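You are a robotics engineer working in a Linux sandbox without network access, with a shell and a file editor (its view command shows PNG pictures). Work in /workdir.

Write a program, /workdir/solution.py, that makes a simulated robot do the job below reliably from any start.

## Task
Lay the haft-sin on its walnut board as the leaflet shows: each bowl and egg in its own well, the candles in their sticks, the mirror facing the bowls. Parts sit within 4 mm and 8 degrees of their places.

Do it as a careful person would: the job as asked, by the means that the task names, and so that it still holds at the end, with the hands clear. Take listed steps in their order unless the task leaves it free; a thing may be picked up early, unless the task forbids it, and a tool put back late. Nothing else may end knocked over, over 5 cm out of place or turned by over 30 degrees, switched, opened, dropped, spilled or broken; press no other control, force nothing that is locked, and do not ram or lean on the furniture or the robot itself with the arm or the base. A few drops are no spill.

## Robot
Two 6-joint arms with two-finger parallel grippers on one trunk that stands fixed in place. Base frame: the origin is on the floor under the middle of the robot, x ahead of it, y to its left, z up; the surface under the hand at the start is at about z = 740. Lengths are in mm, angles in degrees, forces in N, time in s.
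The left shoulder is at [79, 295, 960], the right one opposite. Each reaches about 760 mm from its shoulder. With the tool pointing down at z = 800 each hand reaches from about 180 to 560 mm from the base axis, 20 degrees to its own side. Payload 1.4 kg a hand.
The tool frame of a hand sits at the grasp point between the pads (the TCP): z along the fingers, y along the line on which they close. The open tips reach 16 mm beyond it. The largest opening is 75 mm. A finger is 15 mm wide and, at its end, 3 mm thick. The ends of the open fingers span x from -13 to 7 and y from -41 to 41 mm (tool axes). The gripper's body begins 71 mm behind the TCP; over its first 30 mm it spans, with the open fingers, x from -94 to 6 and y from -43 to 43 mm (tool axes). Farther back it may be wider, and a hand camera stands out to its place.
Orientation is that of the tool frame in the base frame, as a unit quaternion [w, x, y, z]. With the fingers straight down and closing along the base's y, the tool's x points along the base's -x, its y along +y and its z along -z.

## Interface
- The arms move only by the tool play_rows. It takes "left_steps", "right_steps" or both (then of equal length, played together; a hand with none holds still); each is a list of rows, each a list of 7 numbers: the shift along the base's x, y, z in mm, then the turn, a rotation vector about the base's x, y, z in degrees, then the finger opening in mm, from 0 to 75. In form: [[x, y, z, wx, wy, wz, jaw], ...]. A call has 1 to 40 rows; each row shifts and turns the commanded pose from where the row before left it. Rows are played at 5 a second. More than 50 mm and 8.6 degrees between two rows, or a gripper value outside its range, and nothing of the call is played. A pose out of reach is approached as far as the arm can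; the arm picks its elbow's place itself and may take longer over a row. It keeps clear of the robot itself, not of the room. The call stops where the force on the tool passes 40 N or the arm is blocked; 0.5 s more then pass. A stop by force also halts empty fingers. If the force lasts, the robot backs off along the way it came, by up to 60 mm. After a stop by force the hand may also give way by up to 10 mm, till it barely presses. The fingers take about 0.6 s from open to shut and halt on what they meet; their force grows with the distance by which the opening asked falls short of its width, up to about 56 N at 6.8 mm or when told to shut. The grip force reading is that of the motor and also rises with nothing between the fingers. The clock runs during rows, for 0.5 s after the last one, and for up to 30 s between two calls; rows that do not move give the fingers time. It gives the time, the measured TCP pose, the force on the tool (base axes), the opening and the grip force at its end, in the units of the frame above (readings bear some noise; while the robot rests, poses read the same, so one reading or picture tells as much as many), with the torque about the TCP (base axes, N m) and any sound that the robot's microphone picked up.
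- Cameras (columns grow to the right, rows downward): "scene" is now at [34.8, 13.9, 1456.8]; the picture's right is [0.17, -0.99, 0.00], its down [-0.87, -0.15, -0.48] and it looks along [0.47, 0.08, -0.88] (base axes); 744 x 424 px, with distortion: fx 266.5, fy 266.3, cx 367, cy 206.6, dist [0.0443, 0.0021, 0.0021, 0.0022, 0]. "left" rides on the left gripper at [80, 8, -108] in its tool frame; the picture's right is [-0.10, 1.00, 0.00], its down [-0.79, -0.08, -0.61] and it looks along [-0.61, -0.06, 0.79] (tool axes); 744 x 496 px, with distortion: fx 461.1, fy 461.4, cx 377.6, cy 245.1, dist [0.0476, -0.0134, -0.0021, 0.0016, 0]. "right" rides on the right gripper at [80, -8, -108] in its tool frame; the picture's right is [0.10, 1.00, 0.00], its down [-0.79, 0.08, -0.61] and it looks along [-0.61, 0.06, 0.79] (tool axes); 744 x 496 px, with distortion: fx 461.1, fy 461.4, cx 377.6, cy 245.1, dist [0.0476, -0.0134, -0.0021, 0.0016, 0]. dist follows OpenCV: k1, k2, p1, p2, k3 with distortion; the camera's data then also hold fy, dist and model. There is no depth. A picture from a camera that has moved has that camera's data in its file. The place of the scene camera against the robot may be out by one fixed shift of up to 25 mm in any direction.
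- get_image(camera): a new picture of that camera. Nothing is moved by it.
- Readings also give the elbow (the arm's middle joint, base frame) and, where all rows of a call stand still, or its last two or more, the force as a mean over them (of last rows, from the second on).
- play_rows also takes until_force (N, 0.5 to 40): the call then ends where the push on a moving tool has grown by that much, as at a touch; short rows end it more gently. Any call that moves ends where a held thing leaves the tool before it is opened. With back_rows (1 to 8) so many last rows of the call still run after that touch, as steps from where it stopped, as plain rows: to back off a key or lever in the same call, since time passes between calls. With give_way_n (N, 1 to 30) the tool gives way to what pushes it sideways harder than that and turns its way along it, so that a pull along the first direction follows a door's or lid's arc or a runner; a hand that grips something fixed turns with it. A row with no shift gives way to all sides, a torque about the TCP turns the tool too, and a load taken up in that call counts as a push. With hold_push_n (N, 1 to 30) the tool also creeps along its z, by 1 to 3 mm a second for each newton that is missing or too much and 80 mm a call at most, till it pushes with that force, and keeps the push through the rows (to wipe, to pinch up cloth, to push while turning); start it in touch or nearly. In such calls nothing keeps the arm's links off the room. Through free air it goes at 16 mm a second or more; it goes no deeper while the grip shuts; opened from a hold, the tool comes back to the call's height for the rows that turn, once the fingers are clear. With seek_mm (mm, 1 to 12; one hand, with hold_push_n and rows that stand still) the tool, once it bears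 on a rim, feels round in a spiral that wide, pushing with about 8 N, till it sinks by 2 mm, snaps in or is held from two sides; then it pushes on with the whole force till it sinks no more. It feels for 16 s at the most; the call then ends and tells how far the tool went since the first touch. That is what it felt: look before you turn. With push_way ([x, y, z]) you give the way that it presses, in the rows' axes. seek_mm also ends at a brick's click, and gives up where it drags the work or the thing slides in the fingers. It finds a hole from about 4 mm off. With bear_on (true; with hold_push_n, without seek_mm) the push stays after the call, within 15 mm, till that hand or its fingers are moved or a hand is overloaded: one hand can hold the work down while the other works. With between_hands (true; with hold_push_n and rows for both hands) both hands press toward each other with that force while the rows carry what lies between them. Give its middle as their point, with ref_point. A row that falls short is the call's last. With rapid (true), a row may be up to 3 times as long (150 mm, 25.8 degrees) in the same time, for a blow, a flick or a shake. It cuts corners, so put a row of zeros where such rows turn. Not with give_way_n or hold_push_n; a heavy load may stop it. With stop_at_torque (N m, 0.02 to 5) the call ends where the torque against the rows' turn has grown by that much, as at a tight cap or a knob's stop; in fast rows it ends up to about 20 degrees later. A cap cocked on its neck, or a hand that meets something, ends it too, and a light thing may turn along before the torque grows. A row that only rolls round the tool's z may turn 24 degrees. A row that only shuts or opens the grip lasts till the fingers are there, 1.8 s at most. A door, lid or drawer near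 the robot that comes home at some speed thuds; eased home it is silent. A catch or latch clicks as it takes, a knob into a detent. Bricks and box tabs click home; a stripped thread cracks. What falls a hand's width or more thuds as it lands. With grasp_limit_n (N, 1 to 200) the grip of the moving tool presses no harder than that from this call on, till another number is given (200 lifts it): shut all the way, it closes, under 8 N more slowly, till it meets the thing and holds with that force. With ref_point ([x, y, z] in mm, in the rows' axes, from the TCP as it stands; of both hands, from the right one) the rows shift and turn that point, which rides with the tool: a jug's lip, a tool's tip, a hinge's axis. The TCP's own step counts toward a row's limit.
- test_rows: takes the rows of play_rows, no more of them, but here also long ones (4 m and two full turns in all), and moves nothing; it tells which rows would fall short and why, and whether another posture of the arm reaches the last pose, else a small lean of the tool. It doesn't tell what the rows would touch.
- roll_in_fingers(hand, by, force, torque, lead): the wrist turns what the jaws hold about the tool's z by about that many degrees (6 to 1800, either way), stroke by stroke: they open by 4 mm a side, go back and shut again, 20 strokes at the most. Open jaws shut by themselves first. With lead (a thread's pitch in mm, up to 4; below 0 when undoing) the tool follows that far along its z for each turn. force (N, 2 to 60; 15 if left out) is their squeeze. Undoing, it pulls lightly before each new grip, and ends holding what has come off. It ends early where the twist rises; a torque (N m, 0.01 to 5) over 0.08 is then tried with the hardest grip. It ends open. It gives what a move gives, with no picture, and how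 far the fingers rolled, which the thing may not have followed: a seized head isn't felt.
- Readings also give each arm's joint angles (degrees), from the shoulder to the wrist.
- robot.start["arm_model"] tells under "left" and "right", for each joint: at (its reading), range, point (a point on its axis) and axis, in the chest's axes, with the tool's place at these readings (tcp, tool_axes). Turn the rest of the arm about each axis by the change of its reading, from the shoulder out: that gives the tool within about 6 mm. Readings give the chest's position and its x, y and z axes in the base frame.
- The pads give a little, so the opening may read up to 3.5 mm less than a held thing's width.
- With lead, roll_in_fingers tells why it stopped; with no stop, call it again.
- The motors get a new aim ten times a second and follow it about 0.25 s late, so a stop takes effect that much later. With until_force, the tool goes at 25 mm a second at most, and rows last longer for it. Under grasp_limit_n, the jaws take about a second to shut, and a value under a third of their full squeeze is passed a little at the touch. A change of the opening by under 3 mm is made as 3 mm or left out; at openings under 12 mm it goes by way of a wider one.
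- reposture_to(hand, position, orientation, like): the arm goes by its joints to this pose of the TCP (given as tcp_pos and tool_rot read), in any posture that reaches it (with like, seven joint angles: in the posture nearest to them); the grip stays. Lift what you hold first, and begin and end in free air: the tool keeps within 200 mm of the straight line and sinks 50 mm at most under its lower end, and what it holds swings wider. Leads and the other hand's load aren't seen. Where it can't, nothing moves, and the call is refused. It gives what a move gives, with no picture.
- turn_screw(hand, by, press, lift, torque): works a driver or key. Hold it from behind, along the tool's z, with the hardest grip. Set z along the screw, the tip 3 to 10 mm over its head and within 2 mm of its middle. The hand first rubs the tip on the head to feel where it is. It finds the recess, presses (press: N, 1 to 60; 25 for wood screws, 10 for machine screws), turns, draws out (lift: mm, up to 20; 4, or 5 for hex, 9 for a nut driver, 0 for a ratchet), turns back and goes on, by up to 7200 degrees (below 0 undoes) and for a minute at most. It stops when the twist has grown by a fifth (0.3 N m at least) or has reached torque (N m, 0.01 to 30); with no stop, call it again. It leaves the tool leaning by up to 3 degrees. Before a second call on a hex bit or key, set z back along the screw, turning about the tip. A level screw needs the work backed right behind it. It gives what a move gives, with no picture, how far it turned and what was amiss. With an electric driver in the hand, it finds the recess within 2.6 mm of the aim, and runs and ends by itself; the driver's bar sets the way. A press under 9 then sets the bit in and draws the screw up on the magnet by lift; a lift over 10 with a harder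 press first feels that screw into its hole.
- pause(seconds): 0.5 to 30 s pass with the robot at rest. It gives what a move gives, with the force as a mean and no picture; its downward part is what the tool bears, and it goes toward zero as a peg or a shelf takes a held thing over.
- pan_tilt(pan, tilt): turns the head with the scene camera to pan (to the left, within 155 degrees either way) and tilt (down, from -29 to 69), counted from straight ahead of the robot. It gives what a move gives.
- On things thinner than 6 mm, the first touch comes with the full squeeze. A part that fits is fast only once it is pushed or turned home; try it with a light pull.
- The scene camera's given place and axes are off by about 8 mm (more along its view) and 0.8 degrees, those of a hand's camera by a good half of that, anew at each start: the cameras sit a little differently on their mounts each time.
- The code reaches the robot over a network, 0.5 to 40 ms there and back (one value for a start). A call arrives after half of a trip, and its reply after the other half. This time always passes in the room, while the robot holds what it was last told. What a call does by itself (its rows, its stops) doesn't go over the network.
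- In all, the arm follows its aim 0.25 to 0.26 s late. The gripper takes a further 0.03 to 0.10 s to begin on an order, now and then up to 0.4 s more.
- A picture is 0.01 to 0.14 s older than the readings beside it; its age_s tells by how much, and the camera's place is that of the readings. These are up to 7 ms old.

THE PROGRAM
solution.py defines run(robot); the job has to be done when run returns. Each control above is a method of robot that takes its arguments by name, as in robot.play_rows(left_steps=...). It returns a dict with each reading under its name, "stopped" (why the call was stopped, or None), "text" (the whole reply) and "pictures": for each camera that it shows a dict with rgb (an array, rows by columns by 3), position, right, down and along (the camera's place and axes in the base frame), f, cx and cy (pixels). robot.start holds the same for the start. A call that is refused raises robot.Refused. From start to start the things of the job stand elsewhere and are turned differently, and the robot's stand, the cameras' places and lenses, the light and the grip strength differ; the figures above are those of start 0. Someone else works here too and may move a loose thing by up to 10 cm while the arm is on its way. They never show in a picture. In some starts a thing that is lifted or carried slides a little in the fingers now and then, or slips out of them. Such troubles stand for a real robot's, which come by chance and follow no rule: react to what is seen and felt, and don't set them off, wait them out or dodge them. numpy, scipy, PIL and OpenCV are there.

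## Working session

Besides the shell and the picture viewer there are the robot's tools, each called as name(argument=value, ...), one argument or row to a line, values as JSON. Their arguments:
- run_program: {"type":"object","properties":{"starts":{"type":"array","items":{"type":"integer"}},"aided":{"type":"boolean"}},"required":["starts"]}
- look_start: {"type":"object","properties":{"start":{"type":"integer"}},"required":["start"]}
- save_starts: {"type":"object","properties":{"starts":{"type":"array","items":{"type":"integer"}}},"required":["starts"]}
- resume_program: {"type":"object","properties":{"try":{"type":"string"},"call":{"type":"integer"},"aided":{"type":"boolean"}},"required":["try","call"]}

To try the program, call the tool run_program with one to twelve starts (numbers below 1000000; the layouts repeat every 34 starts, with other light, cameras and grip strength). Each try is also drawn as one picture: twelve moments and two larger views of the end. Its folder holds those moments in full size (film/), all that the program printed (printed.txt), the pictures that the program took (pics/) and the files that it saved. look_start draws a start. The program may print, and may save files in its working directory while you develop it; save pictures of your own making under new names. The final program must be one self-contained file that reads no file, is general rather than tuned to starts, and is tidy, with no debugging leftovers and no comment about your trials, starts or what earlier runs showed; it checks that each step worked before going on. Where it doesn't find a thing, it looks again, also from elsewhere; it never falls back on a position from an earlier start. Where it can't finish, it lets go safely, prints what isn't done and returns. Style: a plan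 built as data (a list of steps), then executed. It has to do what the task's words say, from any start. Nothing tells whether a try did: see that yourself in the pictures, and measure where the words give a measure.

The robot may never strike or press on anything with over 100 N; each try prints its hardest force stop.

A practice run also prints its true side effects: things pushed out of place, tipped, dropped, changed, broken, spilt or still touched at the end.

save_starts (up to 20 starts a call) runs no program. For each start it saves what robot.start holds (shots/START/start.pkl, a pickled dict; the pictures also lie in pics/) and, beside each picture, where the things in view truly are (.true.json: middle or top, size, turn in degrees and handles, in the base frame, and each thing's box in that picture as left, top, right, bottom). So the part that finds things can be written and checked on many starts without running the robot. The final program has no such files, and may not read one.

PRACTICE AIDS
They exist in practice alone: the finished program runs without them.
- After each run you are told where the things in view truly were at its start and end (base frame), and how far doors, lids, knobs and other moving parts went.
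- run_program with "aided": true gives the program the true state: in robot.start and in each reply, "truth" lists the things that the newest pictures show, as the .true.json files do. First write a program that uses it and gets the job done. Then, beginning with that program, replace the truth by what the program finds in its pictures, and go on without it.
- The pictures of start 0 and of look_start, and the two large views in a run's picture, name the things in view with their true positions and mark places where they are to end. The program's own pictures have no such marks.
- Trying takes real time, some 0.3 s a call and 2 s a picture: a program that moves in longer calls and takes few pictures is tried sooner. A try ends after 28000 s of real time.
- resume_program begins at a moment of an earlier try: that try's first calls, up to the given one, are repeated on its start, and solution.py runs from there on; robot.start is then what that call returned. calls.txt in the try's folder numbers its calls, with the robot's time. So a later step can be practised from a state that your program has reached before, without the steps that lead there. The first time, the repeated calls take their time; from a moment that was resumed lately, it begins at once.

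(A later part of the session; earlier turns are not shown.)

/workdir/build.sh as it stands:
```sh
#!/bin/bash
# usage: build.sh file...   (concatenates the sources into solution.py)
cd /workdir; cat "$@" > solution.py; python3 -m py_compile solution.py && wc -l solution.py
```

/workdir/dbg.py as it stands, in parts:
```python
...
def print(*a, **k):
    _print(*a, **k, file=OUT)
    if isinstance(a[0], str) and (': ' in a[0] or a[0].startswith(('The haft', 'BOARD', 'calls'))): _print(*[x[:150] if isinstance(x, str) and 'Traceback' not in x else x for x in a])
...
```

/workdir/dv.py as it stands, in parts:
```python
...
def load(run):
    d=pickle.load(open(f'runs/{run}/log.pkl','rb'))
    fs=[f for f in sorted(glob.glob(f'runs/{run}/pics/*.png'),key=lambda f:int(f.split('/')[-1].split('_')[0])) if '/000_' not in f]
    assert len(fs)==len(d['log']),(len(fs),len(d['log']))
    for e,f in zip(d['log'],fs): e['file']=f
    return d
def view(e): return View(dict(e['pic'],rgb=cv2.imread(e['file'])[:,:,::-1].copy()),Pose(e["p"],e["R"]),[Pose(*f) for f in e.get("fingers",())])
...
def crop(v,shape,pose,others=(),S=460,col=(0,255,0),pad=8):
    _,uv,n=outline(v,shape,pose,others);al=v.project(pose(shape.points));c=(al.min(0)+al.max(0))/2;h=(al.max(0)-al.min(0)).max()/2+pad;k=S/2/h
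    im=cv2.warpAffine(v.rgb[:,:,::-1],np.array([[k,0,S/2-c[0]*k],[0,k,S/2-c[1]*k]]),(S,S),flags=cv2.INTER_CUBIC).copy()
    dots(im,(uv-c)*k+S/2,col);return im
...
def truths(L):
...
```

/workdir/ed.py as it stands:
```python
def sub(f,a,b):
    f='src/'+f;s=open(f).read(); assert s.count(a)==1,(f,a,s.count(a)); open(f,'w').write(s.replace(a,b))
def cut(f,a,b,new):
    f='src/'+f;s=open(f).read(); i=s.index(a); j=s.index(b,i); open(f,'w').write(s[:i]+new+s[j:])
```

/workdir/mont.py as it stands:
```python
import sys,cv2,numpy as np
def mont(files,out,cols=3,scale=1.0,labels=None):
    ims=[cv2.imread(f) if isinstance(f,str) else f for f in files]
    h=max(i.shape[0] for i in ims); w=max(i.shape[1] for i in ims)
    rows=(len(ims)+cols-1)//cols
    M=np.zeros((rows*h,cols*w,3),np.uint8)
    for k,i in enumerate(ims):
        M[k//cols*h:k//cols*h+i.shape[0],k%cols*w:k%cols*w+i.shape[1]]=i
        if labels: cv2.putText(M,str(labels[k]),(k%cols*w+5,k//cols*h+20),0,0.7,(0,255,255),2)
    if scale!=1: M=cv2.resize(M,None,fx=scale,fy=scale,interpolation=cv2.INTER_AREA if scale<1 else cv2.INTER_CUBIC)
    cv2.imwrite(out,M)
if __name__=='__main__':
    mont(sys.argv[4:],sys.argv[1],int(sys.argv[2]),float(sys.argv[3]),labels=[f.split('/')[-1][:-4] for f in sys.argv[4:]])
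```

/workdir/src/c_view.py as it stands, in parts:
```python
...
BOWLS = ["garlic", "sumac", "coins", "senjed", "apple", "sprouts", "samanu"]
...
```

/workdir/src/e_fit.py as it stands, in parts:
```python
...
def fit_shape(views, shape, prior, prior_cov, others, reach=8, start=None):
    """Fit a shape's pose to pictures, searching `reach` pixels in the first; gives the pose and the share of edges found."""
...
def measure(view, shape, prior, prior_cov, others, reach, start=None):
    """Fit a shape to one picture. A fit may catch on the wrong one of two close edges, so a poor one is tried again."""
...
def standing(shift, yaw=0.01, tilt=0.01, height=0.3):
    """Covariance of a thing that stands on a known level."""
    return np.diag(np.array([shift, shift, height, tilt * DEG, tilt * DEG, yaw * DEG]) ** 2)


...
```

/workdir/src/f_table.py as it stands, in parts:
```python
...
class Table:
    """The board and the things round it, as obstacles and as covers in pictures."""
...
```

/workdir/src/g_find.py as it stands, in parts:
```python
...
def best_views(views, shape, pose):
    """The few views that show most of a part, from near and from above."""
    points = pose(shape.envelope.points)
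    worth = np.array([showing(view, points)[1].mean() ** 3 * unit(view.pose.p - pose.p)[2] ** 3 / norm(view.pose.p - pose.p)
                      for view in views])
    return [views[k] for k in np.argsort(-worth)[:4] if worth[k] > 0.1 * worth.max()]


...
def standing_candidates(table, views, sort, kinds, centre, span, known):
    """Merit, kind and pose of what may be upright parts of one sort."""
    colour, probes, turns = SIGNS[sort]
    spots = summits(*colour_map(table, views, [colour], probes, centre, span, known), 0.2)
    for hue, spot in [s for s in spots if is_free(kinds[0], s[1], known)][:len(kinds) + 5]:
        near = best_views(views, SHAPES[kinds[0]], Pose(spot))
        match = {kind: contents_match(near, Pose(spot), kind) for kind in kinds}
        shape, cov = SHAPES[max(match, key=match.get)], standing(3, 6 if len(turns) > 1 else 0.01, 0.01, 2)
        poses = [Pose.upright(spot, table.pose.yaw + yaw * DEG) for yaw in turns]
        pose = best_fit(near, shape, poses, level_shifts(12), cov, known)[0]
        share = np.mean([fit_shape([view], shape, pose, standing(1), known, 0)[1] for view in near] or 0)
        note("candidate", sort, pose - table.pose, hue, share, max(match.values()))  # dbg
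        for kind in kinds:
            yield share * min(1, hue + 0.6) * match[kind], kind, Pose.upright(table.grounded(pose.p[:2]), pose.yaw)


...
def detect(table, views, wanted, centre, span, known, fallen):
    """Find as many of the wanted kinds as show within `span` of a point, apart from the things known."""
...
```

```bash
cd /workdir && export OMP_NUM_THREADS=1 && cat > t.py <<'E'
import dv
from dv import *
dv.note=lambda *a:0
ims=[];lab=[]
for r in ('017_start43','017_start36','017_start35'):
    L=load(r)['log'];b,T=truths(L[:21]);tb=Table(b);V=[view(e) for e in L[1:21]]
    F=detect(tb,V,BOWLS,b.p,(300,600),[],False)
    for k in('senjed','samanu'):
        f=[x for x in F if x.kind==k][0];oth=[x for x in F if x is not f]
        for v in best_views(V,f.shape,f.pose)[:2]:
            p,s=fit_shape([v],f.shape,f.pose,standing(1),[],0);p2,s2=measure(v,f.shape,f.pose,standing(3),oth,8)
            ims.append(crop(v,f.shape,p2,oth,340));lab.append(f'{r[-2:]} {s:.2f} {s2:.2f}')
mont(ims,'v/m.png',4,1,lab)
E
python3 t.py
```

```text
(no output)
```

View /workdir/v/m.png

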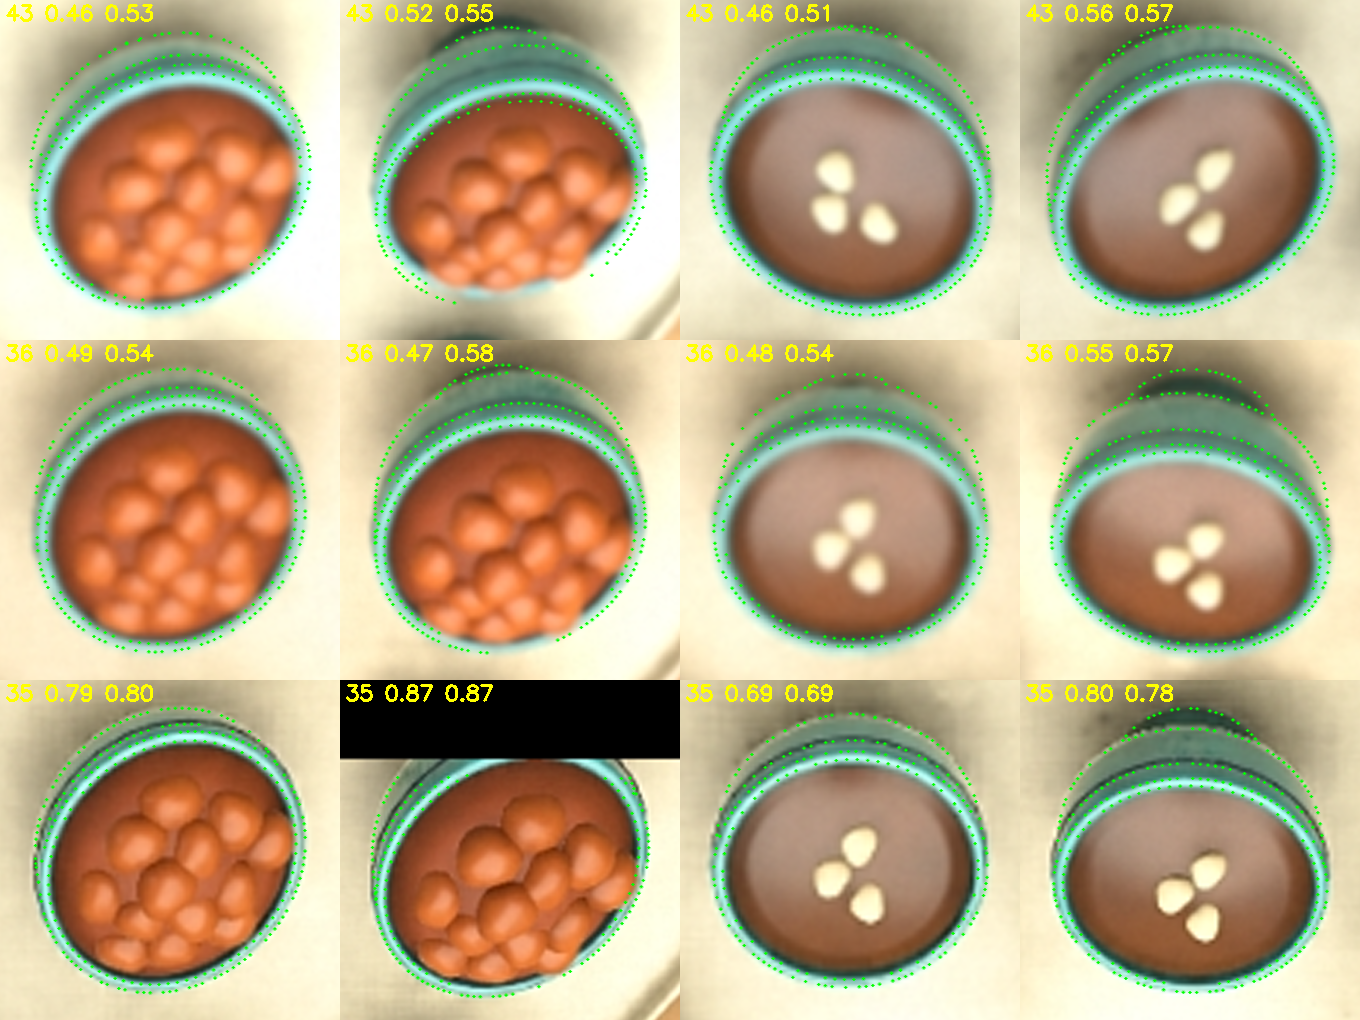

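```bash
cd /workdir && cat > shares.py <<'E'
import glob,sys,re,numpy as np
B="garlic sumac coins senjed apple sprouts samanu".split()
for f in sorted(sum([glob.glob(f'runs/{a}/log.txt') for a in sys.argv[1:]],[])):
    D={}
    for l in open(f):
        w=l.split()
        if w and w[0] in('refit','seated?','hold','gripped'):
            D.setdefault((w[0],w[1] in B),[]).append(float(w[-1]))
    print(f[5:-8],*[f"{k[0]}{'B' if k[1] else ''} {np.sort(v)[:3]}" for k,v in sorted(D.items())])
E
python3 shares.py '018_*' '021_*'
```

```text
018_start102 gripped [0.54 0.64 0.65] grippedB [0.64 0.73 0.74] hold [0.35 0.53 0.54] holdB [0.52 0.66 0.68] refit [0.24 0.25 0.27] refitB [0.06 0.73 0.76] seated? [0.45 0.45 0.48] seated?B [0.9  0.9  0.92]
018_start104 gripped [0.64 0.66 0.68] grippedB [0.66 0.69 0.7 ] hold [0.6  0.62 0.62] holdB [0.64 0.65 0.65] refit [0.53 0.64 0.67] refitB [0.7  0.8  0.86] seated? [0. 0. 0.] seated?B [0.91 0.95 0.95]
018_start107 gripped [0.5  0.65 0.66] grippedB [0.61 0.68 0.78] hold [0.37 0.44 0.47] holdB [0.49 0.54 0.58] refit [0.46 0.55 0.55] refitB [0.71 0.82 0.83] seated? [0.56 0.68 0.73] seated?B [0.88 0.89 0.91]
018_start108 gripped [0.65 0.67 0.71] grippedB [0.68 0.7  0.75] hold [0.61 0.63 0.67] holdB [0.55 0.57 0.59] refit [0.63 0.68 0.69] refitB [0.68 0.79 0.83] seated? [0.   0.   0.67] seated?B [0.88 0.89 0.91]
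018_start110 gripped [0.22 0.3  0.34] hold [0.13 0.25 0.28] refit [0.21 0.57 0.7 ] seated? [0.88 0.91]
018_start115 gripped [0.66 0.67 0.69] grippedB [0.57 0.62 0.74] hold [0.55 0.59 0.62] holdB [0.53 0.55 0.56] refit [0.63 0.73 0.73] refitB [0.69 0.71 0.78] seated? [0.   0.   0.65] seated?B [0.84 0.84 0.87]
018_start120 gripped [0.55 0.64 0.68] grippedB [0.66 0.66 0.73] hold [0.52 0.54 0.54] holdB [0.54 0.57 0.63] refit [0.53 0.54 0.6 ] refitB [0.75 0.84 0.84] seated? [0.7  0.75 0.76] seated?B [0.91 0.94 0.94]
018_start126 gripped [0.52 0.58 0.67] grippedB [0.56 0.68 0.69] hold [0.6  0.61 0.63] holdB [0.58 0.63 0.67] refit [0.65 0.69 0.69] refitB [0.78 0.79 0.82] seated? [0.   0.   0.62] seated?B [0.89 0.91 0.92]
021_start102 gripped [0.71 0.71 0.73] grippedB [0.73 0.73 0.75] hold [0.72 0.72 0.76] holdB [0.71 0.73 0.73] refit [0.14 0.15 0.21] refitB [0.08 0.74 0.79] seated? [0.34 0.73 0.74] seated?B [0.39 0.4  0.82]
021_start110 gripped [0.42 0.76 0.76] grippedB [0.71 0.72 0.72] hold [0.33 0.73 0.75] holdB [0.71 0.72 0.73] refit [0.77 0.77 0.8 ] refitB [0.8  0.86 0.87] seated? [0. 0. 0.] seated?B [0.77 0.83 0.85]
```

```bash
cd /workdir && export OMP_NUM_THREADS=1 && cat > t.py <<'E'
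from ed import *
sub('g_find.py','''for view in near] or 0)
''','''for view in near] or 0) + 0.08 * (sort == "bowl")
''')
E
python3 t.py; ./build.sh src/*.py dbg.py
```

```text
2067 solution.py
```

run_program(
  starts=[104,110,120,107,200,198,194,188],
  aided=true,
)

```text
start 104: the program ran to its end; ended at 1170 s after 805 calls; force stops 0; side effects: none; picture: runs/022_start104/film.png
truly, at the start (base frame, mm): walnut haft-sin board middle [516.0, 101.0, 751.0], turned -90.0 degrees; garlic bowl middle [421.0, 368.0, 772.0], turned -92.0 degrees; sumac bowl middle [508.0, 485.0, 764.0], turned -92.0 degrees; coin bowl middle [593.0, 364.0, 766.0], turned 80.0 degrees; oleaster bowl middle [424.0, 454.0, 768.0], turned -92.0 degrees; apple bowl middle [501.0, 330.0, 779.0], turned -92.0 degrees; sprout bowl middle [588.0, 447.0, 774.0], turned -92.0 degrees; pudding bowl middle [505.0, 408.0, 762.0], turned -92.0 degrees; pink painted egg ornament middle [436.0, -272.0, 776.0], turned -91.0 degrees; brass candlestick middle [516.0, -145.0, 778.0], turned -91.0 degrees; red candle middle [596.0, -145.0, 786.0], turned -91.0 degrees; yellow painted egg ornament middle [438.0, -172.0, 776.0], turned -91.0 degrees; brass candlestick middle [499.0, -288.0, 778.0], turned 168.0 degrees; red candle middle [593.0, -305.0, 786.0], turned -91.0 degrees; brass mirror foot middle [515.0, -223.0, 756.0], turned -91.0 degrees; arched mirror middle [608.0, -225.0, 801.0], turned -91.0 degrees
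truly, at the end (base frame, mm): walnut haft-sin board middle [517.0, 102.0, 751.0], turned -90.0 degrees; garlic bowl middle [444.0, 221.0, 782.0], turned -104.0 degrees; sumac bowl middle [445.0, 141.0, 774.0], turned -147.0 degrees; coin bowl middle [444.0, 61.0, 776.0], turned 45.0 degrees; oleaster bowl middle [445.0, -18.0, 778.0], turned -158.0 degrees; apple bowl middle [521.0, 181.0, 789.0], turned -131.0 degrees; sprout bowl middle [520.0, 101.0, 784.0], turned -92.0 degrees; pudding bowl middle [521.0, 22.0, 772.0], turned 175.0 degrees; pink painted egg ornament middle [521.0, 244.0, 786.0], turned -90.0 degrees; brass candlestick middle [595.0, 214.0, 788.0], turned -56.0 degrees; red candle middle [595.0, 214.0, 849.0], turned -61.0 degrees; yellow painted egg ornament middle [523.0, -41.0, 786.0], turned -54.0 degrees; brass candlestick middle [596.0, -10.0, 788.0], turned -165.0 degrees; red candle middle [597.0, -10.0, 848.0], turned -74.0 degrees; brass mirror foot middle [600.0, 103.0, 766.0], turned -90.0 degrees; arched mirror middle [600.0, 103.0, 819.0], turned -90.0 degrees
mirror: the right arm was stopped: stopped in row 10 (right hand): the held thing left the tool; the commanded pose is now the measured one; trying ag
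pink egg: the pink egg isn't where it was; trying again
yellow egg: the yellow egg isn't where it was; trying again
The haft-sin is laid.
calls 805 pics 167 time 1170.3 cpu 92

start 110: the program ran to its end; ended at 811 s after 582 calls; force stops 0; side effects: none; picture: runs/022_start110/film.png
truly, at the start (base frame, mm): walnut haft-sin board middle [359.0, -14.0, 751.0], turned -91.0 degrees; garlic bowl middle [286.0, 275.0, 772.0], turned -93.0 degrees; sumac bowl middle [375.0, 391.0, 764.0], turned -93.0 degrees; coin bowl middle [466.0, 264.0, 766.0], turned -97.0 degrees; oleaster bowl middle [291.0, 361.0, 768.0], turned -93.0 degrees; apple bowl middle [366.0, 236.0, 779.0], turned -93.0 degrees; sprout bowl middle [455.0, 351.0, 774.0], turned -93.0 degrees; pudding bowl middle [371.0, 313.0, 762.0], turned -93.0 degrees; pink painted egg ornament middle [288.0, -380.0, 776.0], turned -88.0 degrees; brass candlestick middle [362.0, -249.0, 778.0], turned -88.0 degrees; red candle middle [442.0, -244.0, 786.0], turned -88.0 degrees; yellow painted egg ornament middle [285.0, -280.0, 776.0], turned -88.0 degrees; brass candlestick middle [347.0, -396.0, 778.0], turned 100.0 degrees; red candle middle [447.0, -404.0, 786.0], turned -88.0 degrees; brass mirror foot middle [364.0, -327.0, 756.0], turned -88.0 degrees; arched mirror middle [457.0, -324.0, 801.0], turned -88.0 degrees
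truly, at the end (base frame, mm): walnut haft-sin board middle [360.0, -14.0, 751.0], turned -91.0 degrees; garlic bowl middle [290.0, 108.0, 782.0], turned -147.0 degrees; sumac bowl middle [288.0, 28.0, 774.0], turned -158.0 degrees; coin bowl middle [286.0, -52.0, 776.0], turned -149.0 degrees; oleaster bowl middle [285.0, -132.0, 778.0], turned 129.0 degrees; apple bowl middle [365.0, 66.0, 789.0], turned -49.0 degrees; sprout bowl middle [364.0, -13.0, 784.0], turned -96.0 degrees; pudding bowl middle [362.0, -94.0, 772.0], turned 171.0 degrees; pink painted egg ornament middle [367.0, 129.0, 786.0], turned 23.0 degrees; brass candlestick middle [441.0, 97.0, 788.0], turned -54.0 degrees; red candle middle [441.0, 97.0, 848.0], turned -52.0 degrees; yellow painted egg ornament middle [360.0, -157.0, 786.0], turned -19.0 degrees; brass candlestick middle [436.0, -127.0, 788.0], turned 143.0 degrees; red candle middle [436.0, -127.0, 848.0], turned -58.0 degrees; brass mirror foot middle [442.0, -16.0, 766.0], turned -91.0 degrees; arched mirror middle [442.0, -15.0, 819.0], turned -91.0 degrees
The haft-sin is laid.
calls 582 pics 132 time 811.4 cpu 57

start 120: the program ran to its end; ended at 1401 s after 903 calls; force stops 0; side effects: none; picture: runs/022_start120/film.png
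truly, at the start (base frame, mm): walnut haft-sin board middle [461.0, 144.0, 751.0], turned -93.0 degrees; garlic bowl middle [383.0, 409.0, 772.0], turned -90.0 degrees; sumac bowl middle [464.0, 530.0, 764.0], turned -90.0 degrees; oleaster bowl middle [382.0, 495.0, 768.0], turned -90.0 degrees; apple bowl middle [465.0, 374.0, 779.0], turned -90.0 degrees; sprout bowl middle [546.0, 496.0, 774.0], turned -90.0 degrees; pudding bowl middle [465.0, 452.0, 762.0], turned -90.0 degrees; pink painted egg ornament middle [398.0, -218.0, 776.0], turned -89.0 degrees; brass candlestick middle [474.0, -89.0, 778.0], turned -89.0 degrees; red candle middle [553.0, -85.0, 786.0], turned -89.0 degrees; yellow painted egg ornament middle [396.0, -118.0, 776.0], turned -89.0 degrees; brass candlestick middle [476.0, -245.0, 778.0], turned -89.0 degrees; red candle middle [556.0, -245.0, 786.0], turned -89.0 degrees; brass mirror foot middle [475.0, -167.0, 756.0], turned -89.0 degrees; arched mirror middle [568.0, -165.0, 801.0], turned -89.0 degrees; white candle tray middle [480.0, -166.0, 750.0], turned -89.0 degrees
truly, at the end (base frame, mm): walnut haft-sin board middle [462.0, 144.0, 751.0], turned -92.0 degrees; garlic bowl middle [394.0, 266.0, 782.0], turned -114.0 degrees; sumac bowl middle [391.0, 186.0, 774.0], turned -159.0 degrees; coin bowl middle [387.0, 107.0, 776.0], turned -143.0 degrees; oleaster bowl middle [384.0, 27.0, 778.0], turned -162.0 degrees; apple bowl middle [468.0, 223.0, 789.0], turned -111.0 degrees; sprout bowl middle [465.0, 144.0, 784.0], turned -113.0 degrees; pudding bowl middle [463.0, 63.0, 772.0], turned -121.0 degrees; pink painted egg ornament middle [471.0, 287.0, 786.0], turned 36.0 degrees; brass candlestick middle [653.0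, 125.0, 757.0], turned -149.0 degrees; red candle middle [681.0, 71.0, 752.0], turned -154.0 degrees; yellow painted egg ornament middle [460.0, 0.0, 786.0], turned -104.0 degrees; brass candlestick middle [536.0, 29.0, 788.0], turned -61.0 degrees; red candle middle [536.0, 29.0, 848.0], turned -61.0 degrees; brass mirror foot middle [545.0, 141.0, 766.0], turned -92.0 degrees; arched mirror middle [545.0, 142.0, 819.0], turned -94.0 degrees
left candle: the candle isn't in its place; trying again
mirror: the pink egg isn't where it was; trying again
Looking over the board: the candle isn't in its place
left candle: the candle isn't where it was; trying again
left candle: the candle can't be reached
Looking over the board: the stick isn't in its place
left stick: the stick can't be reached
left candle: the left stick isn't in place
Not done: left stick, left candle
calls 903 pics 214 time 1400.7 cpu 126

start 107: the program ran to its end; ended at 1009 s after 691 calls; force stops 0; side effects: none; picture: runs/022_start107/film.png
truly, at the start (base frame, mm): walnut haft-sin board middle [472.0, 84.0, 751.0], turned -89.0 degrees; garlic bowl middle [397.0, 381.0, 772.0], turned -95.0 degrees; sumac bowl middle [489.0, 495.0, 764.0], turned -95.0 degrees; coin bowl middle [552.0, 347.0, 766.0], turned 16.0 degrees; oleaster bowl middle [404.0, 466.0, 768.0], turned -95.0 degrees; apple bowl middle [476.0, 339.0, 779.0], turned -95.0 degrees; sprout bowl middle [590.0, 485.0, 774.0], turned 71.0 degrees; pudding bowl middle [482.0, 417.0, 762.0], turned -95.0 degrees; pink painted egg ornament middle [387.0, -275.0, 776.0], turned -90.0 degrees; brass candlestick middle [465.0, -147.0, 778.0], turned -90.0 degrees; red candle middle [545.0, -145.0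, 786.0], turned -90.0 degrees; yellow painted egg ornament middle [387.0, -175.0, 776.0], turned -90.0 degrees; brass candlestick middle [465.0, -303.0, 778.0], turned -90.0 degrees; red candle middle [545.0, -305.0, 786.0], turned -90.0 degrees; brass mirror foot middle [488.0, -209.0, 756.0], turned 145.0 degrees; arched mirror middle [558.0, -225.0, 801.0], turned -90.0 degrees
truly, at the end (base frame, mm): walnut haft-sin board middle [473.0, 85.0, 751.0], turned -89.0 degrees; garlic bowl middle [400.0, 203.0, 782.0], turned -114.0 degrees; sumac bowl middle [400.0, 123.0, 774.0], turned -157.0 degrees; coin bowl middle [401.0, 44.0, 776.0], turned -37.0 degrees; oleaster bowl middle [403.0, -36.0, 778.0], turned -163.0 degrees; apple bowl middle [477.0, 165.0, 789.0], turned -127.0 degrees; sprout bowl middle [477.0, 85.0, 784.0], turned 55.0 degrees; pudding bowl middle [479.0, 4.0, 772.0], turned -92.0 degrees; pink painted egg ornament middle [475.0, 228.0, 786.0], turned -64.0 degrees; brass candlestick middle [550.0, 198.0, 788.0], turned -55.0 degrees; red candle middle [550.0, 198.0, 849.0], turned -61.0 degrees; yellow painted egg ornament middle [480.0, -58.0, 786.0], turned -85.0 degrees; brass candlestick middle [554.0, -25.0, 788.0], turned -60.0 degrees; red candle middle [554.0, -25.0, 848.0], turned -53.0 degrees; brass mirror foot middle [556.0, 87.0, 766.0], turned -89.0 degrees; arched mirror middle [556.0, 87.0, 819.0], turned -90.0 degrees
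samanu: the left arm was stopped: stopped in row 6 (left hand): the held thing left the tool; the commanded pose is now the measured one; trying again
The haft-sin is laid.
calls 691 pics 144 time 1008.6 cpu 60

start 200: the program ran to its end; ended at 2120 s after 1464 calls; force stops 0; side effects: none; picture: runs/022_start200/film.png
truly, at the start (base frame, mm): walnut haft-sin board middle [370.0, 90.0, 751.0], turned -90.0 degrees; garlic bowl middle [288.0, 362.0, 772.0], turned -90.0 degrees; sumac bowl middle [370.0, 483.0, 764.0], turned -90.0 degrees; coin bowl middle [452.0, 362.0, 766.0], turned -90.0 degrees; oleaster bowl middle [288.0, 448.0, 768.0], turned -90.0 degrees; apple bowl middle [370.0, 327.0, 779.0], turned -90.0 degrees; sprout bowl middle [448.0, 460.0, 774.0], turned 35.0 degrees; pudding bowl middle [370.0, 405.0, 762.0], turned -90.0 degrees; pink painted egg ornament middle [295.0, -280.0, 776.0], turned -87.0 degrees; brass candlestick middle [368.0, -148.0, 778.0], turned -87.0 degrees; red candle middle [447.0, -143.0, 786.0], turned -87.0 degrees; yellow painted egg ornament middle [291.0, -180.0, 776.0], turned -87.0 degrees; brass candlestick middle [398.0, -295.0, 778.0], turned -7.0 degrees; red candle middle [455.0, -302.0, 786.0], turned -87.0 degrees; brass mirror foot middle [371.0, -226.0, 756.0], turned -87.0 degrees; arched mirror middle [464.0, -222.0, 801.0], turned -87.0 degrees
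truly, at the end (base frame, mm): walnut haft-sin board middle [359.0, 27.0, 751.0], turned -85.0 degrees; garlic bowl middle [276.0, 141.0, 782.0], turned -159.0 degrees; sumac bowl middle [283.0, 62.0, 774.0], turned -165.0 degrees; coin bowl middle [291.0, -18.0, 776.0], turned -152.0 degrees; oleaster bowl middle [299.0, -97.0, 778.0], turned 130.0 degrees; apple bowl middle [356.0, 108.0, 789.0], turned -71.0 degrees; sprout bowl middle [364.0, 29.0, 784.0], turned 22.0 degrees; pudding bowl middle [371.0, -51.0, 772.0], turned -175.0 degrees; pink painted egg ornament middle [349.0, 170.0, 786.0], turned 5.0 degrees; brass candlestick middle [406.0, 64.0, 779.0], turned 8.0 degrees; red candle middle [425.0, 6.0, 773.0], turned 15.0 degrees; yellow painted egg ornament middle [376.0, -114.0, 786.0], turned -21.0 degrees; brass candlestick middle [447.0, -78.0, 788.0], turned 16.0 degrees; red candle middle [448.0, -78.0, 848.0], turned -98.0 degrees; brass mirror foot middle [442.0, 36.0, 766.0], turned -85.0 degrees; arched mirror middle [441.0, 36.0, 819.0], turned -86.0 degrees
left candle: the candle doesn't go into its place; trying again
Looking about: the mirror has been moved
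left candle: the candle isn't where it was; trying again
left candle: the right arm was stopped: stopped in row 2 (right hand): the arm was blocked (hand on something outside); the commanded pose is now the 
Putting back the candle: a pose is out of reach
left candle: the candle isn't in its place; trying again
left candle: the candle isn't where it was; trying again
left candle: the candle can't be reached
right candle: the candle can't be reached
BOARD SHIFT [ -9.6 -63.6   0. ]
pink egg: the pink egg isn't where it was; trying again
Looking about: the yellow egg has been moved
Looking over the board: the mirror isn't in its place
Looking over the board: the stick isn't in its place
left stick: the stick can't be reached
left candle: the left stick isn't in place
left stick: the stick can't be reached
left candle: the left stick isn't in place
Not done: left stick, left candle
calls 1464 pics 296 time 2120.2 cpu 192

start 198: the program ran to its end; ended at 1352 s after 875 calls; force stops 0; side effects: none; picture: runs/022_start198/film.png
truly, at the start (base frame, mm): walnut haft-sin board middle [370.0, -10.0, 751.0], turned -90.0 degrees; garlic bowl middle [288.0, 262.0, 772.0], turned -90.0 degrees; sumac bowl middle [370.0, 383.0, 764.0], turned -90.0 degrees; coin bowl middle [452.0, 262.0, 766.0], turned -90.0 degrees; oleaster bowl middle [288.0, 348.0, 768.0], turned -90.0 degrees; apple bowl middle [370.0, 227.0, 779.0], turned -90.0 degrees; sprout bowl middle [467.0, 384.0, 774.0], turned 69.0 degrees; pudding bowl middle [370.0, 305.0, 762.0], turned -90.0 degrees; pink painted egg ornament middle [268.0, -368.0, 776.0], turned -96.0 degrees; brass candlestick middle [359.0, -248.0, 778.0], turned -96.0 degrees; red candle middle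 [438.0, -255.0, 786.0], turned -96.0 degrees; yellow painted egg ornament middle [278.0, -268.0, 776.0], turned -96.0 degrees; brass candlestick middle [342.0, -404.0, 778.0], turned -96.0 degrees; red candle middle [422.0, -414.0, 786.0], turned -96.0 degrees; brass mirror foot middle [362.0, -326.0, 756.0], turned 89.0 degrees; arched mirror middle [443.0, -336.0, 801.0], turned -96.0 degrees
truly, at the end (base frame, mm): walnut haft-sin board middle [371.0, -10.0, 751.0], turned -90.0 degrees; garlic bowl middle [298.0, 110.0, 782.0], turned -135.0 degrees; sumac bowl middle [299.0, 31.0, 774.0], turned -145.0 degrees; coin bowl middle [298.0, -49.0, 776.0], turned -135.0 degrees; oleaster bowl middle [299.0, -129.0, 778.0], turned -86.0 degrees; apple bowl middle [374.0, 71.0, 789.0], turned -51.0 degrees; sprout bowl middle [375.0, -9.0, 784.0], turned 67.0 degrees; pudding bowl middle [375.0, -89.0, 772.0], turned 172.0 degrees; pink painted egg ornament middle [375.0, 132.0, 786.0], turned -75.0 degrees; brass candlestick middle [450.0, -121.0, 788.0], turned -81.0 degrees; red candle middle [450.0, -121.0, 848.0], turned -70.0 degrees; yellow painted egg ornament middle [374.0, -153.0, 786.0], turned -150.0 degrees; brass candlestick middle [449.0, 103.0, 788.0], turned -34.0 degrees; red candle middle [450.0, 103.0, 848.0], turned -37.0 degrees; brass mirror foot middle [453.0, -9.0, 766.0], turned 90.0 degrees; arched mirror middle [454.0, -8.0, 819.0], turned -90.0 degrees
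pink egg: the hand doesn't get to the pink egg; trying again
Looking about: the right arm was stopped: stopped in row 5 (right hand): the arm was blocked (arm near the robot's body); the commanded pose is now th
pink egg: the hand doesn't get to the pink egg; trying again
pink egg: the right arm was stopped: stopped in row 4 (right hand): the held thing left the tool; the commanded pose is now the measured one; trying a
yellow egg: the hand doesn't get to the yellow egg; trying again
senjed: the hand doesn't get to the senjed; trying again
senjed: the hand doesn't get to the senjed; trying again
senjed: the hand doesn't get to the senjed; trying again
garlic: the hand doesn't get to the garlic; trying again
garlic: the hand doesn't get to the garlic; trying again
The haft-sin is laid.
calls 875 pics 169 time 1352.3 cpu 107

start 194: the program ran to its end; ended at 1086 s after 764 calls; force stops 0; side effects: none; picture: runs/022_start194/film.png
truly, at the start (base frame, mm): walnut haft-sin board middle [509.0, 102.0, 751.0], turned -90.0 degrees; garlic bowl middle [450.0, 362.0, 772.0], turned -88.0 degrees; sumac bowl middle [529.0, 486.0, 764.0], turned -88.0 degrees; coin bowl middle [614.0, 367.0, 766.0], turned -88.0 degrees; oleaster bowl middle [448.0, 448.0, 768.0], turned -88.0 degrees; apple bowl middle [534.0, 330.0, 779.0], turned -88.0 degrees; sprout bowl middle [612.0, 453.0, 774.0], turned -88.0 degrees; pudding bowl middle [531.0, 408.0, 762.0], turned -88.0 degrees; pink painted egg ornament middle [436.0, -264.0, 776.0], turned -97.0 degrees; brass candlestick middle [528.0, -146.0, 778.0], turned -97.0 degrees; red candle middle [607.0, -153.0, 786.0], turned -97.0 degrees; yellow painted egg ornament middle [447.0, -165.0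, 776.0], turned -97.0 degrees; brass candlestick middle [510.0, -301.0, 778.0], turned -97.0 degrees; red candle middle [589.0, -312.0, 786.0], turned -97.0 degrees; brass mirror foot middle [532.0, -229.0, 756.0], turned -16.0 degrees; arched mirror middle [611.0, -234.0, 801.0], turned -97.0 degrees
truly, at the end (base frame, mm): walnut haft-sin board middle [509.0, 102.0, 751.0], turned -90.0 degrees; garlic bowl middle [436.0, 222.0, 782.0], turned -97.0 degrees; sumac bowl middle [437.0, 141.0, 774.0], turned -139.0 degrees; coin bowl middle [437.0, 62.0, 776.0], turned -125.0 degrees; oleaster bowl middle [439.0, -19.0, 778.0], turned -144.0 degrees; apple bowl middle [514.0, 182.0, 789.0], turned -135.0 degrees; sprout bowl middle [514.0, 102.0, 784.0], turned -95.0 degrees; pudding bowl middle [515.0, 22.0, 772.0], turned -180.0 degrees; pink painted egg ornament middle [512.0, 245.0, 786.0], turned -78.0 degrees; brass candlestick middle [588.0, 214.0, 788.0], turned -62.0 degrees; red candle middle [588.0, 214.0, 848.0], turned -68.0 degrees; yellow painted egg ornament middle [515.0, -40.0, 786.0], turned -55.0 degrees; brass candlestick middle [589.0, -9.0, 788.0], turned -68.0 degrees; red candle middle [589.0, -9.0, 848.0], turned -77.0 degrees; brass mirror foot middle [592.0, 104.0, 766.0], turned 91.0 degrees; arched mirror middle [593.0, 104.0, 819.0], turned -89.0 degrees
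The haft-sin is laid.
calls 764 pics 159 time 1085.7 cpu 72

start 188: the program ran to its end; ended at 5286 s after 3431 calls; force stops 0; side effects: sin tray bowls tipped; sin tray bowls on the floor; picture: runs/022_start188/film.png
truly, at the start (base frame, mm): walnut haft-sin board middle [461.0, 144.0, 751.0], turned -93.0 degrees; garlic bowl middle [383.0, 409.0, 772.0], turned -90.0 degrees; sumac bowl middle [464.0, 530.0, 764.0], turned -90.0 degrees; coin bowl middle [547.0, 410.0, 766.0], turned -90.0 degrees; oleaster bowl middle [382.0, 495.0, 768.0], turned -90.0 degrees; apple bowl middle [465.0, 374.0, 779.0], turned -90.0 degrees; sprout bowl middle [546.0, 496.0, 774.0], turned -90.0 degrees; pudding bowl middle [465.0, 452.0, 762.0], turned -90.0 degrees; pink painted egg ornament middle [398.0, -218.0, 776.0], turned -89.0 degrees; brass candlestick middle [474.0, -89.0, 778.0], turned -89.0 degrees; red candle middle [553.0, -85.0, 786.0], turned -89.0 degrees; yellow painted egg ornament middle [396.0, -118.0, 776.0], turned -89.0 degrees; brass candlestick middle [476.0, -245.0, 778.0], turned -89.0 degrees; red candle middle [556.0, -245.0, 786.0], turned -89.0 degrees; brass mirror foot middle [475.0, -167.0, 756.0], turned -89.0 degrees; arched mirror middle [568.0, -165.0, 801.0], turned -89.0 degrees
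truly, at the end (base frame, mm): walnut haft-sin board middle [495.0, 147.0, 751.0], turned -98.0 degrees; garlic bowl middle [440.0, 276.0, 782.0], turned -121.0 degrees; sumac bowl middle [430.0, 197.0, 774.0], turned -108.0 degrees; coin bowl middle [417.0, 118.0, 776.0], turned -122.0 degrees; oleaster bowl middle [406.0, 39.0, 778.0], turned -159.0 degrees; apple bowl middle [497.0, 230.0, 790.0], turned -136.0 degrees; sprout bowl middle [500.0, 147.0, 784.0], turned -137.0 degrees; pudding bowl middle [488.0, 68.0, 772.0], turned -178.0 degrees; pink painted egg ornament middle [600.0, 226.0, 779.0], turned 115.0 degrees; brass candlestick middle [588.0, 245.0, 793.0], turned 149.0 degrees; red candle middle [608.0, 226.0, 848.0], turned 121.0 degrees; yellow painted egg ornament middle [478.0, 6.0, 786.0], turned -90.0 degrees; brass candlestick middle [556.0, 26.0, 788.0], turned -67.0 degrees; red candle middle [709.0, 295.0, 748.0], turned 45.0 degrees; brass mirror foot middle [576.0, 136.0, 766.0], turned -98.0 degrees; arched mirror middle [391.0, -219.0, 752.0], turned -145.0 degrees
right stick: the stick isn't where it was; trying again
left candle: the candle can't be made out in the fingers; trying again
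left candle: the candle isn't where it was; trying again
left candle: the grip missed the candle; trying again
left candle: the candle isn't in its place; trying again
right candle: a pose is out of reach; trying again
Putting back the candle: a pose is out of reach
right candle: the candle can't be reached
BOARD SHIFT [31.4  3.5  0. ]
Looking over the board: the stick isn't in its place
Looking over the board: the mirror isn't in its place
Looking over the board: the candle isn't in its place
left candle: the grip missed the candle; trying again
left candle: the candle isn't where it was; trying again
left candle: the candle can't be made out in the fingers; trying again
left candle: the grip missed the candle; trying again
left candle: the candle can't be made out in the fingers; trying again
left candle: the candle doesn't go into its place; trying again
Putting back the candle: a pose is out of reach
left candle: the candle can't be reached
right candle: the candle can't be reached
mirror: the right arm was stopped: stopped in row 4 (right hand): the arm was blocked (hand on something outside); the commanded pose is now the measu
mirror: no mirror has been found
Looking over the board: the pink egg isn't in its place
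Looking over the board: the sprouts isn't in its place
Looking over the board: the sumac isn't in its place
left candle: the candle doesn't go into its place; trying again
left candle: a pose is out of reach; trying again
left candle: the grip missed the candle; trying again
left candle: the left arm was stopped: stopped in row 3 (left hand): the held thing left the tool; the commanded pose is now the measured one; trying 
left candle: the candle isn't where it was; trying again
left candle: the candle can't be made out in the fingers; trying again
left candle: the candle isn't in its place; trying again
left candle: the candle can't be reached
right candle: the candle can't be reached
mirror: the mirror can't be reached
sprouts: the sprouts doesn't go into its place; trying again
pink egg: no pink egg has been found
Looking over the board: the apple isn't in its place
Looking over the board: the stick isn't in its place
Not done: left stick, left candle, right candle, mirror, apple, pink egg
calls 3431 pics 666 time 5285.9 cpu 478
```

```bash
cd /workdir && awk '/^== left candle/{f=1} f{print; n++} n>75{exit}' runs/022_start120/log.txt | cut -c1-170
```

```text
== left candle candle left 40 Grip(width=16, height=48, depth=3, headings=None, cost=0, spare=20) left candle 0 3
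#46 c182 pick candle
refit candle [-5.6  4.3 -0.4] [-0. -0.  0.] 0.91
grasp candle [ 0.5  0.3 -0.4] [-0.3 -0.4 -0. ] 0.47 15.1
#47 c189 pick candle
gripped candle [-0.5  0.8  0.7] [ 0.2  0.1 -0.1] 0.76
#48 c192 aim candle
hold candle [-3.1 -0.2  2.4] [ 0.  -1.7 -0. ] 0.72
hold+ candle [-5.8 -0.3  4.6] [ 0.1 -5.6 -0.1] 1.0
seat stick [-1.7  0.2  0.9] [-0.  -0.2  0. ] 0.7
aim left candle [ 7.9 -3.   9.1] [-0.7 -5.1 -0.5] 6.7
#49 c202 aim candle [0.7 0.  0.5] [ 0.  -0.2  0. ] 26.0
hold candle [-0.  -0.   0.2] [-0.  -0.4  0. ] 1.0
seat stick [-0.4 -0.1  0.3] [ 0.  -0.1  0. ] 0.79
aim left candle [-0.3  0.5  1.8] [-0.2 -2.6 -0.1] 1.7
#50 c211 aim candle [-0.1  0.1 -0.2] [0.  0.1 0. ] 41.0
hold candle [0.  0.  0.2] [-0.1 -0.1  0.1] 0.95
seat stick [-0.5  0.1  0.6] [ 0.  -0.1  0. ] 0.79
aim left candle [ 0.2  0.2 -0. ] [-0.  -0.8 -0.2] 0.51
  lower  [1.4 0.  3.9] [-0.1 -1.4 -0.1] 0.0 -3.5 0.8 0.2
  lower  [0.8 0.1 1. ] [-0.1 -1.  -0.1] 0.0 -4.1 -0.1 -0.6
  lower  [0.5 0.2 0.1] [-0.1 -0.9 -0.2] 1.23 -2.1 0.6 0.7
  lower  [-0.   0.2 -2.7] [-0.1 -0.6 -0.1] 1.1 -3.3 0.2 0.5
  press  [ 1.3  0.2 10.9] [-0.  -0.7 -0.1] 0.94 -0.4 -0.3 1.8
  press  [ 0.8  0.  10.6] [-0.1 -0.7 -0.1] 3.42 -1.3 -0.2 3.2
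  press  [ 0.9  0.1 10.5] [-0.1 -0.7 -0.1] 6.25 -0.6 0.4 5.2
  press  [ 1.1 -0.  10.3] [-0.1 -0.8 -0.1] 9.15 -2.2 0.5 5.1
  press  [ 2.5 -0.2  9. ] [-0.1 -1.  -0.1] 10.81 -1.9 0.1 5.8
  press  [ 2.8 -0.1  8.3] [-0.1 -1.   0. ] 13.16 -2.4 0.5 7.3
  press  [ 3.7 -0.2  8.1] [-0.1 -1.2 -0. ] 15.16 -0.1 -0.2 6.9
  press  [ 3.5 -0.2  7.2] [-0.1 -1.1 -0.1] 16.99 -1.1 0.6 7.5
  press  [ 3.2 -0.2  6.1] [-0.1 -1.  -0. ] 18.9 -2.0 0.2 7.8
  press  [ 2.7 -0.2  5.3] [-0.1 -0.9 -0. ] 20.97 -3.0 0.1 8.0
  press  [ 2.6 -0.2  4.6] [-0.1 -0.8 -0. ] 23.0 -2.7 0.5 9.1
  press  [ 2.3 -0.1  3.5] [-0.1 -0.7 -0. ] 24.7 -2.6 0.0 8.5
  press  [ 3.9 -0.3  0.9] [-0.1 -0.8 -0.1] 24.08 -3.1 0.3 9.3
  press  [ 3.8 -0.3 -0.3] [-0.1 -0.9 -0.1] 25.56 -1.7 0.0 9.7
  press  [ 3.2 -0.1 -1.9] [-0.1 -0.9 -0. ] 26.97 -2.7 -0.9 8.8
  press  [ 2.9 -0.1 -2.5] [-0.1 -0.8 -0. ] 28.25 -3.8 0.1 10.2
  press  [ 3.  -0.2 -2.7] [-0.1 -0.8 -0. ] 30.38 -3.9 -0.5 11.3
  press  [ 3.3 -0.2 -2.8] [-0.1 -0.9 -0. ] 32.8 -3.9 0.1 13.5
  press  [ 3.9 -0.3 -3.3] [-0.1 -1.  -0. ] 35.33 -3.8 0.0 12.2
  press  [ 4.6 -0.3 -3.4] [-0.2 -1.1 -0. ] 38.34 -3.7 0.4 14.0
  press  [ 5.1 -0.5 -3.4] [-0.2 -1.3 -0.1] 41.52 -4.5 -0.4 13.9
  press  [ 5.1 -0.4 -3.5] [-0.2 -1.3 -0. ] 44.56 -4.7 0.0 15.2
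  press  [ 5.  -0.4 -3.7] [-0.2 -1.2 -0. ] 47.46 -4.5 -0.6 15.6
  press  [ 4.9 -0.5 -3.9] [-0.2 -1.2 -0. ] 50.45 -5.4 0.1 17.3
  press  [ 4.6 -0.4 -4.1] [-0.2 -1.2 -0. ] 53.34 -5.4 0.9 17.6
#51 c241 standoff  [ 2.1 -0.4  4. ] [-0.  -0.1 -0. ] 31.0
hold candle [-0.6 -0.1  0.6] [-0.  -0.6  0. ] 0.97
seat stick [ 1.6 -0.2  0.8] [ 0.   0.2 -0. ] 0.44
pressed left candle [ 6.1 -0.8  0.3] [0. 0. 0.] 1.9
#52 c243 aim candle [-0.1 -0.2 -0.7] [-0.1  0.1 -0. ] 38.0
hold candle [-0.7 -0.1  0.6] [-0.  -0.8  0. ] 0.87
seat stick [0.8 0.3 0.8] [-0.1  0.  -0. ] 0.42
aim left candle [ -6.1  -0.2 -12.9] [-0.1  0.8 -0.1] 4.49
#53 c252 aim candle [ 0.  -0.1  0.1] [-0.1 -0.   0. ] 32.0
hold candle [-0.7 -0.1  0.5] [ 0.  -0.7  0. ] 0.49
hold+ candle [-18.5   0.6   7. ] [ -0.3 -20.2   0.3] 0.71
seat stick [-0.1  0.2  0.1] [-0. -0.  0.] 0.31
aim left candle [18.  -0.8  5.6] [ -1.5 -19.5  -0.3] 19.06
#54 c255 aim candle [0.1 0.2 0.3] [-0.1 -0.1  0.1] 72.0
hold candle [0.  0.1 0.1] [-0.   0.2  0. ] 0.69
hold+ candle [-1.4  0.3  4.9] [-0.5  7.1 -0.1] 0.67
seat stick [ 0.6 -1.1  0.2] [ 0. -0.  0.] 0.42
aim left candle [ 0.9  1.2 11.2] [-0.1 -0.  -0.2] 4.55
#55 c263 aim candle [-0.7  0.1 -0.7] [-0.1  0.3  0. ] 91.0
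hold candle [-0.1  0.1  0.2] [-0.1  0.1  0. ] 0.71
hold+ candle [ 2.2 -0.1  1.1] [-0.1  4.6 -0.2] 0.69
seat stick [-0.7 -0.8 -0.1] [ 0.  0. -0.] 0.37
aim left candle [-1.3 -2.1 -2. ] [-0.   0.7 -0.2] 2.36
#56 c267 aim candle [-0.6 -0.1 -0.7] [-0.2  0.2  0. ] 94.0
hold candle [-0.1  0.1  0.2] [-0.1  0.1  0. ] 0.65
hold+ candle [1.9 0.  3.1] [-0.2  8.7 -0.2] 0.65
seat stick [0.1 0.5 0.2] [-0.1  0.   0. ] 0.33
aim left candle [-0.6 -0.7 -1.2] [-0.   0.6 -0. ] 0.89
```

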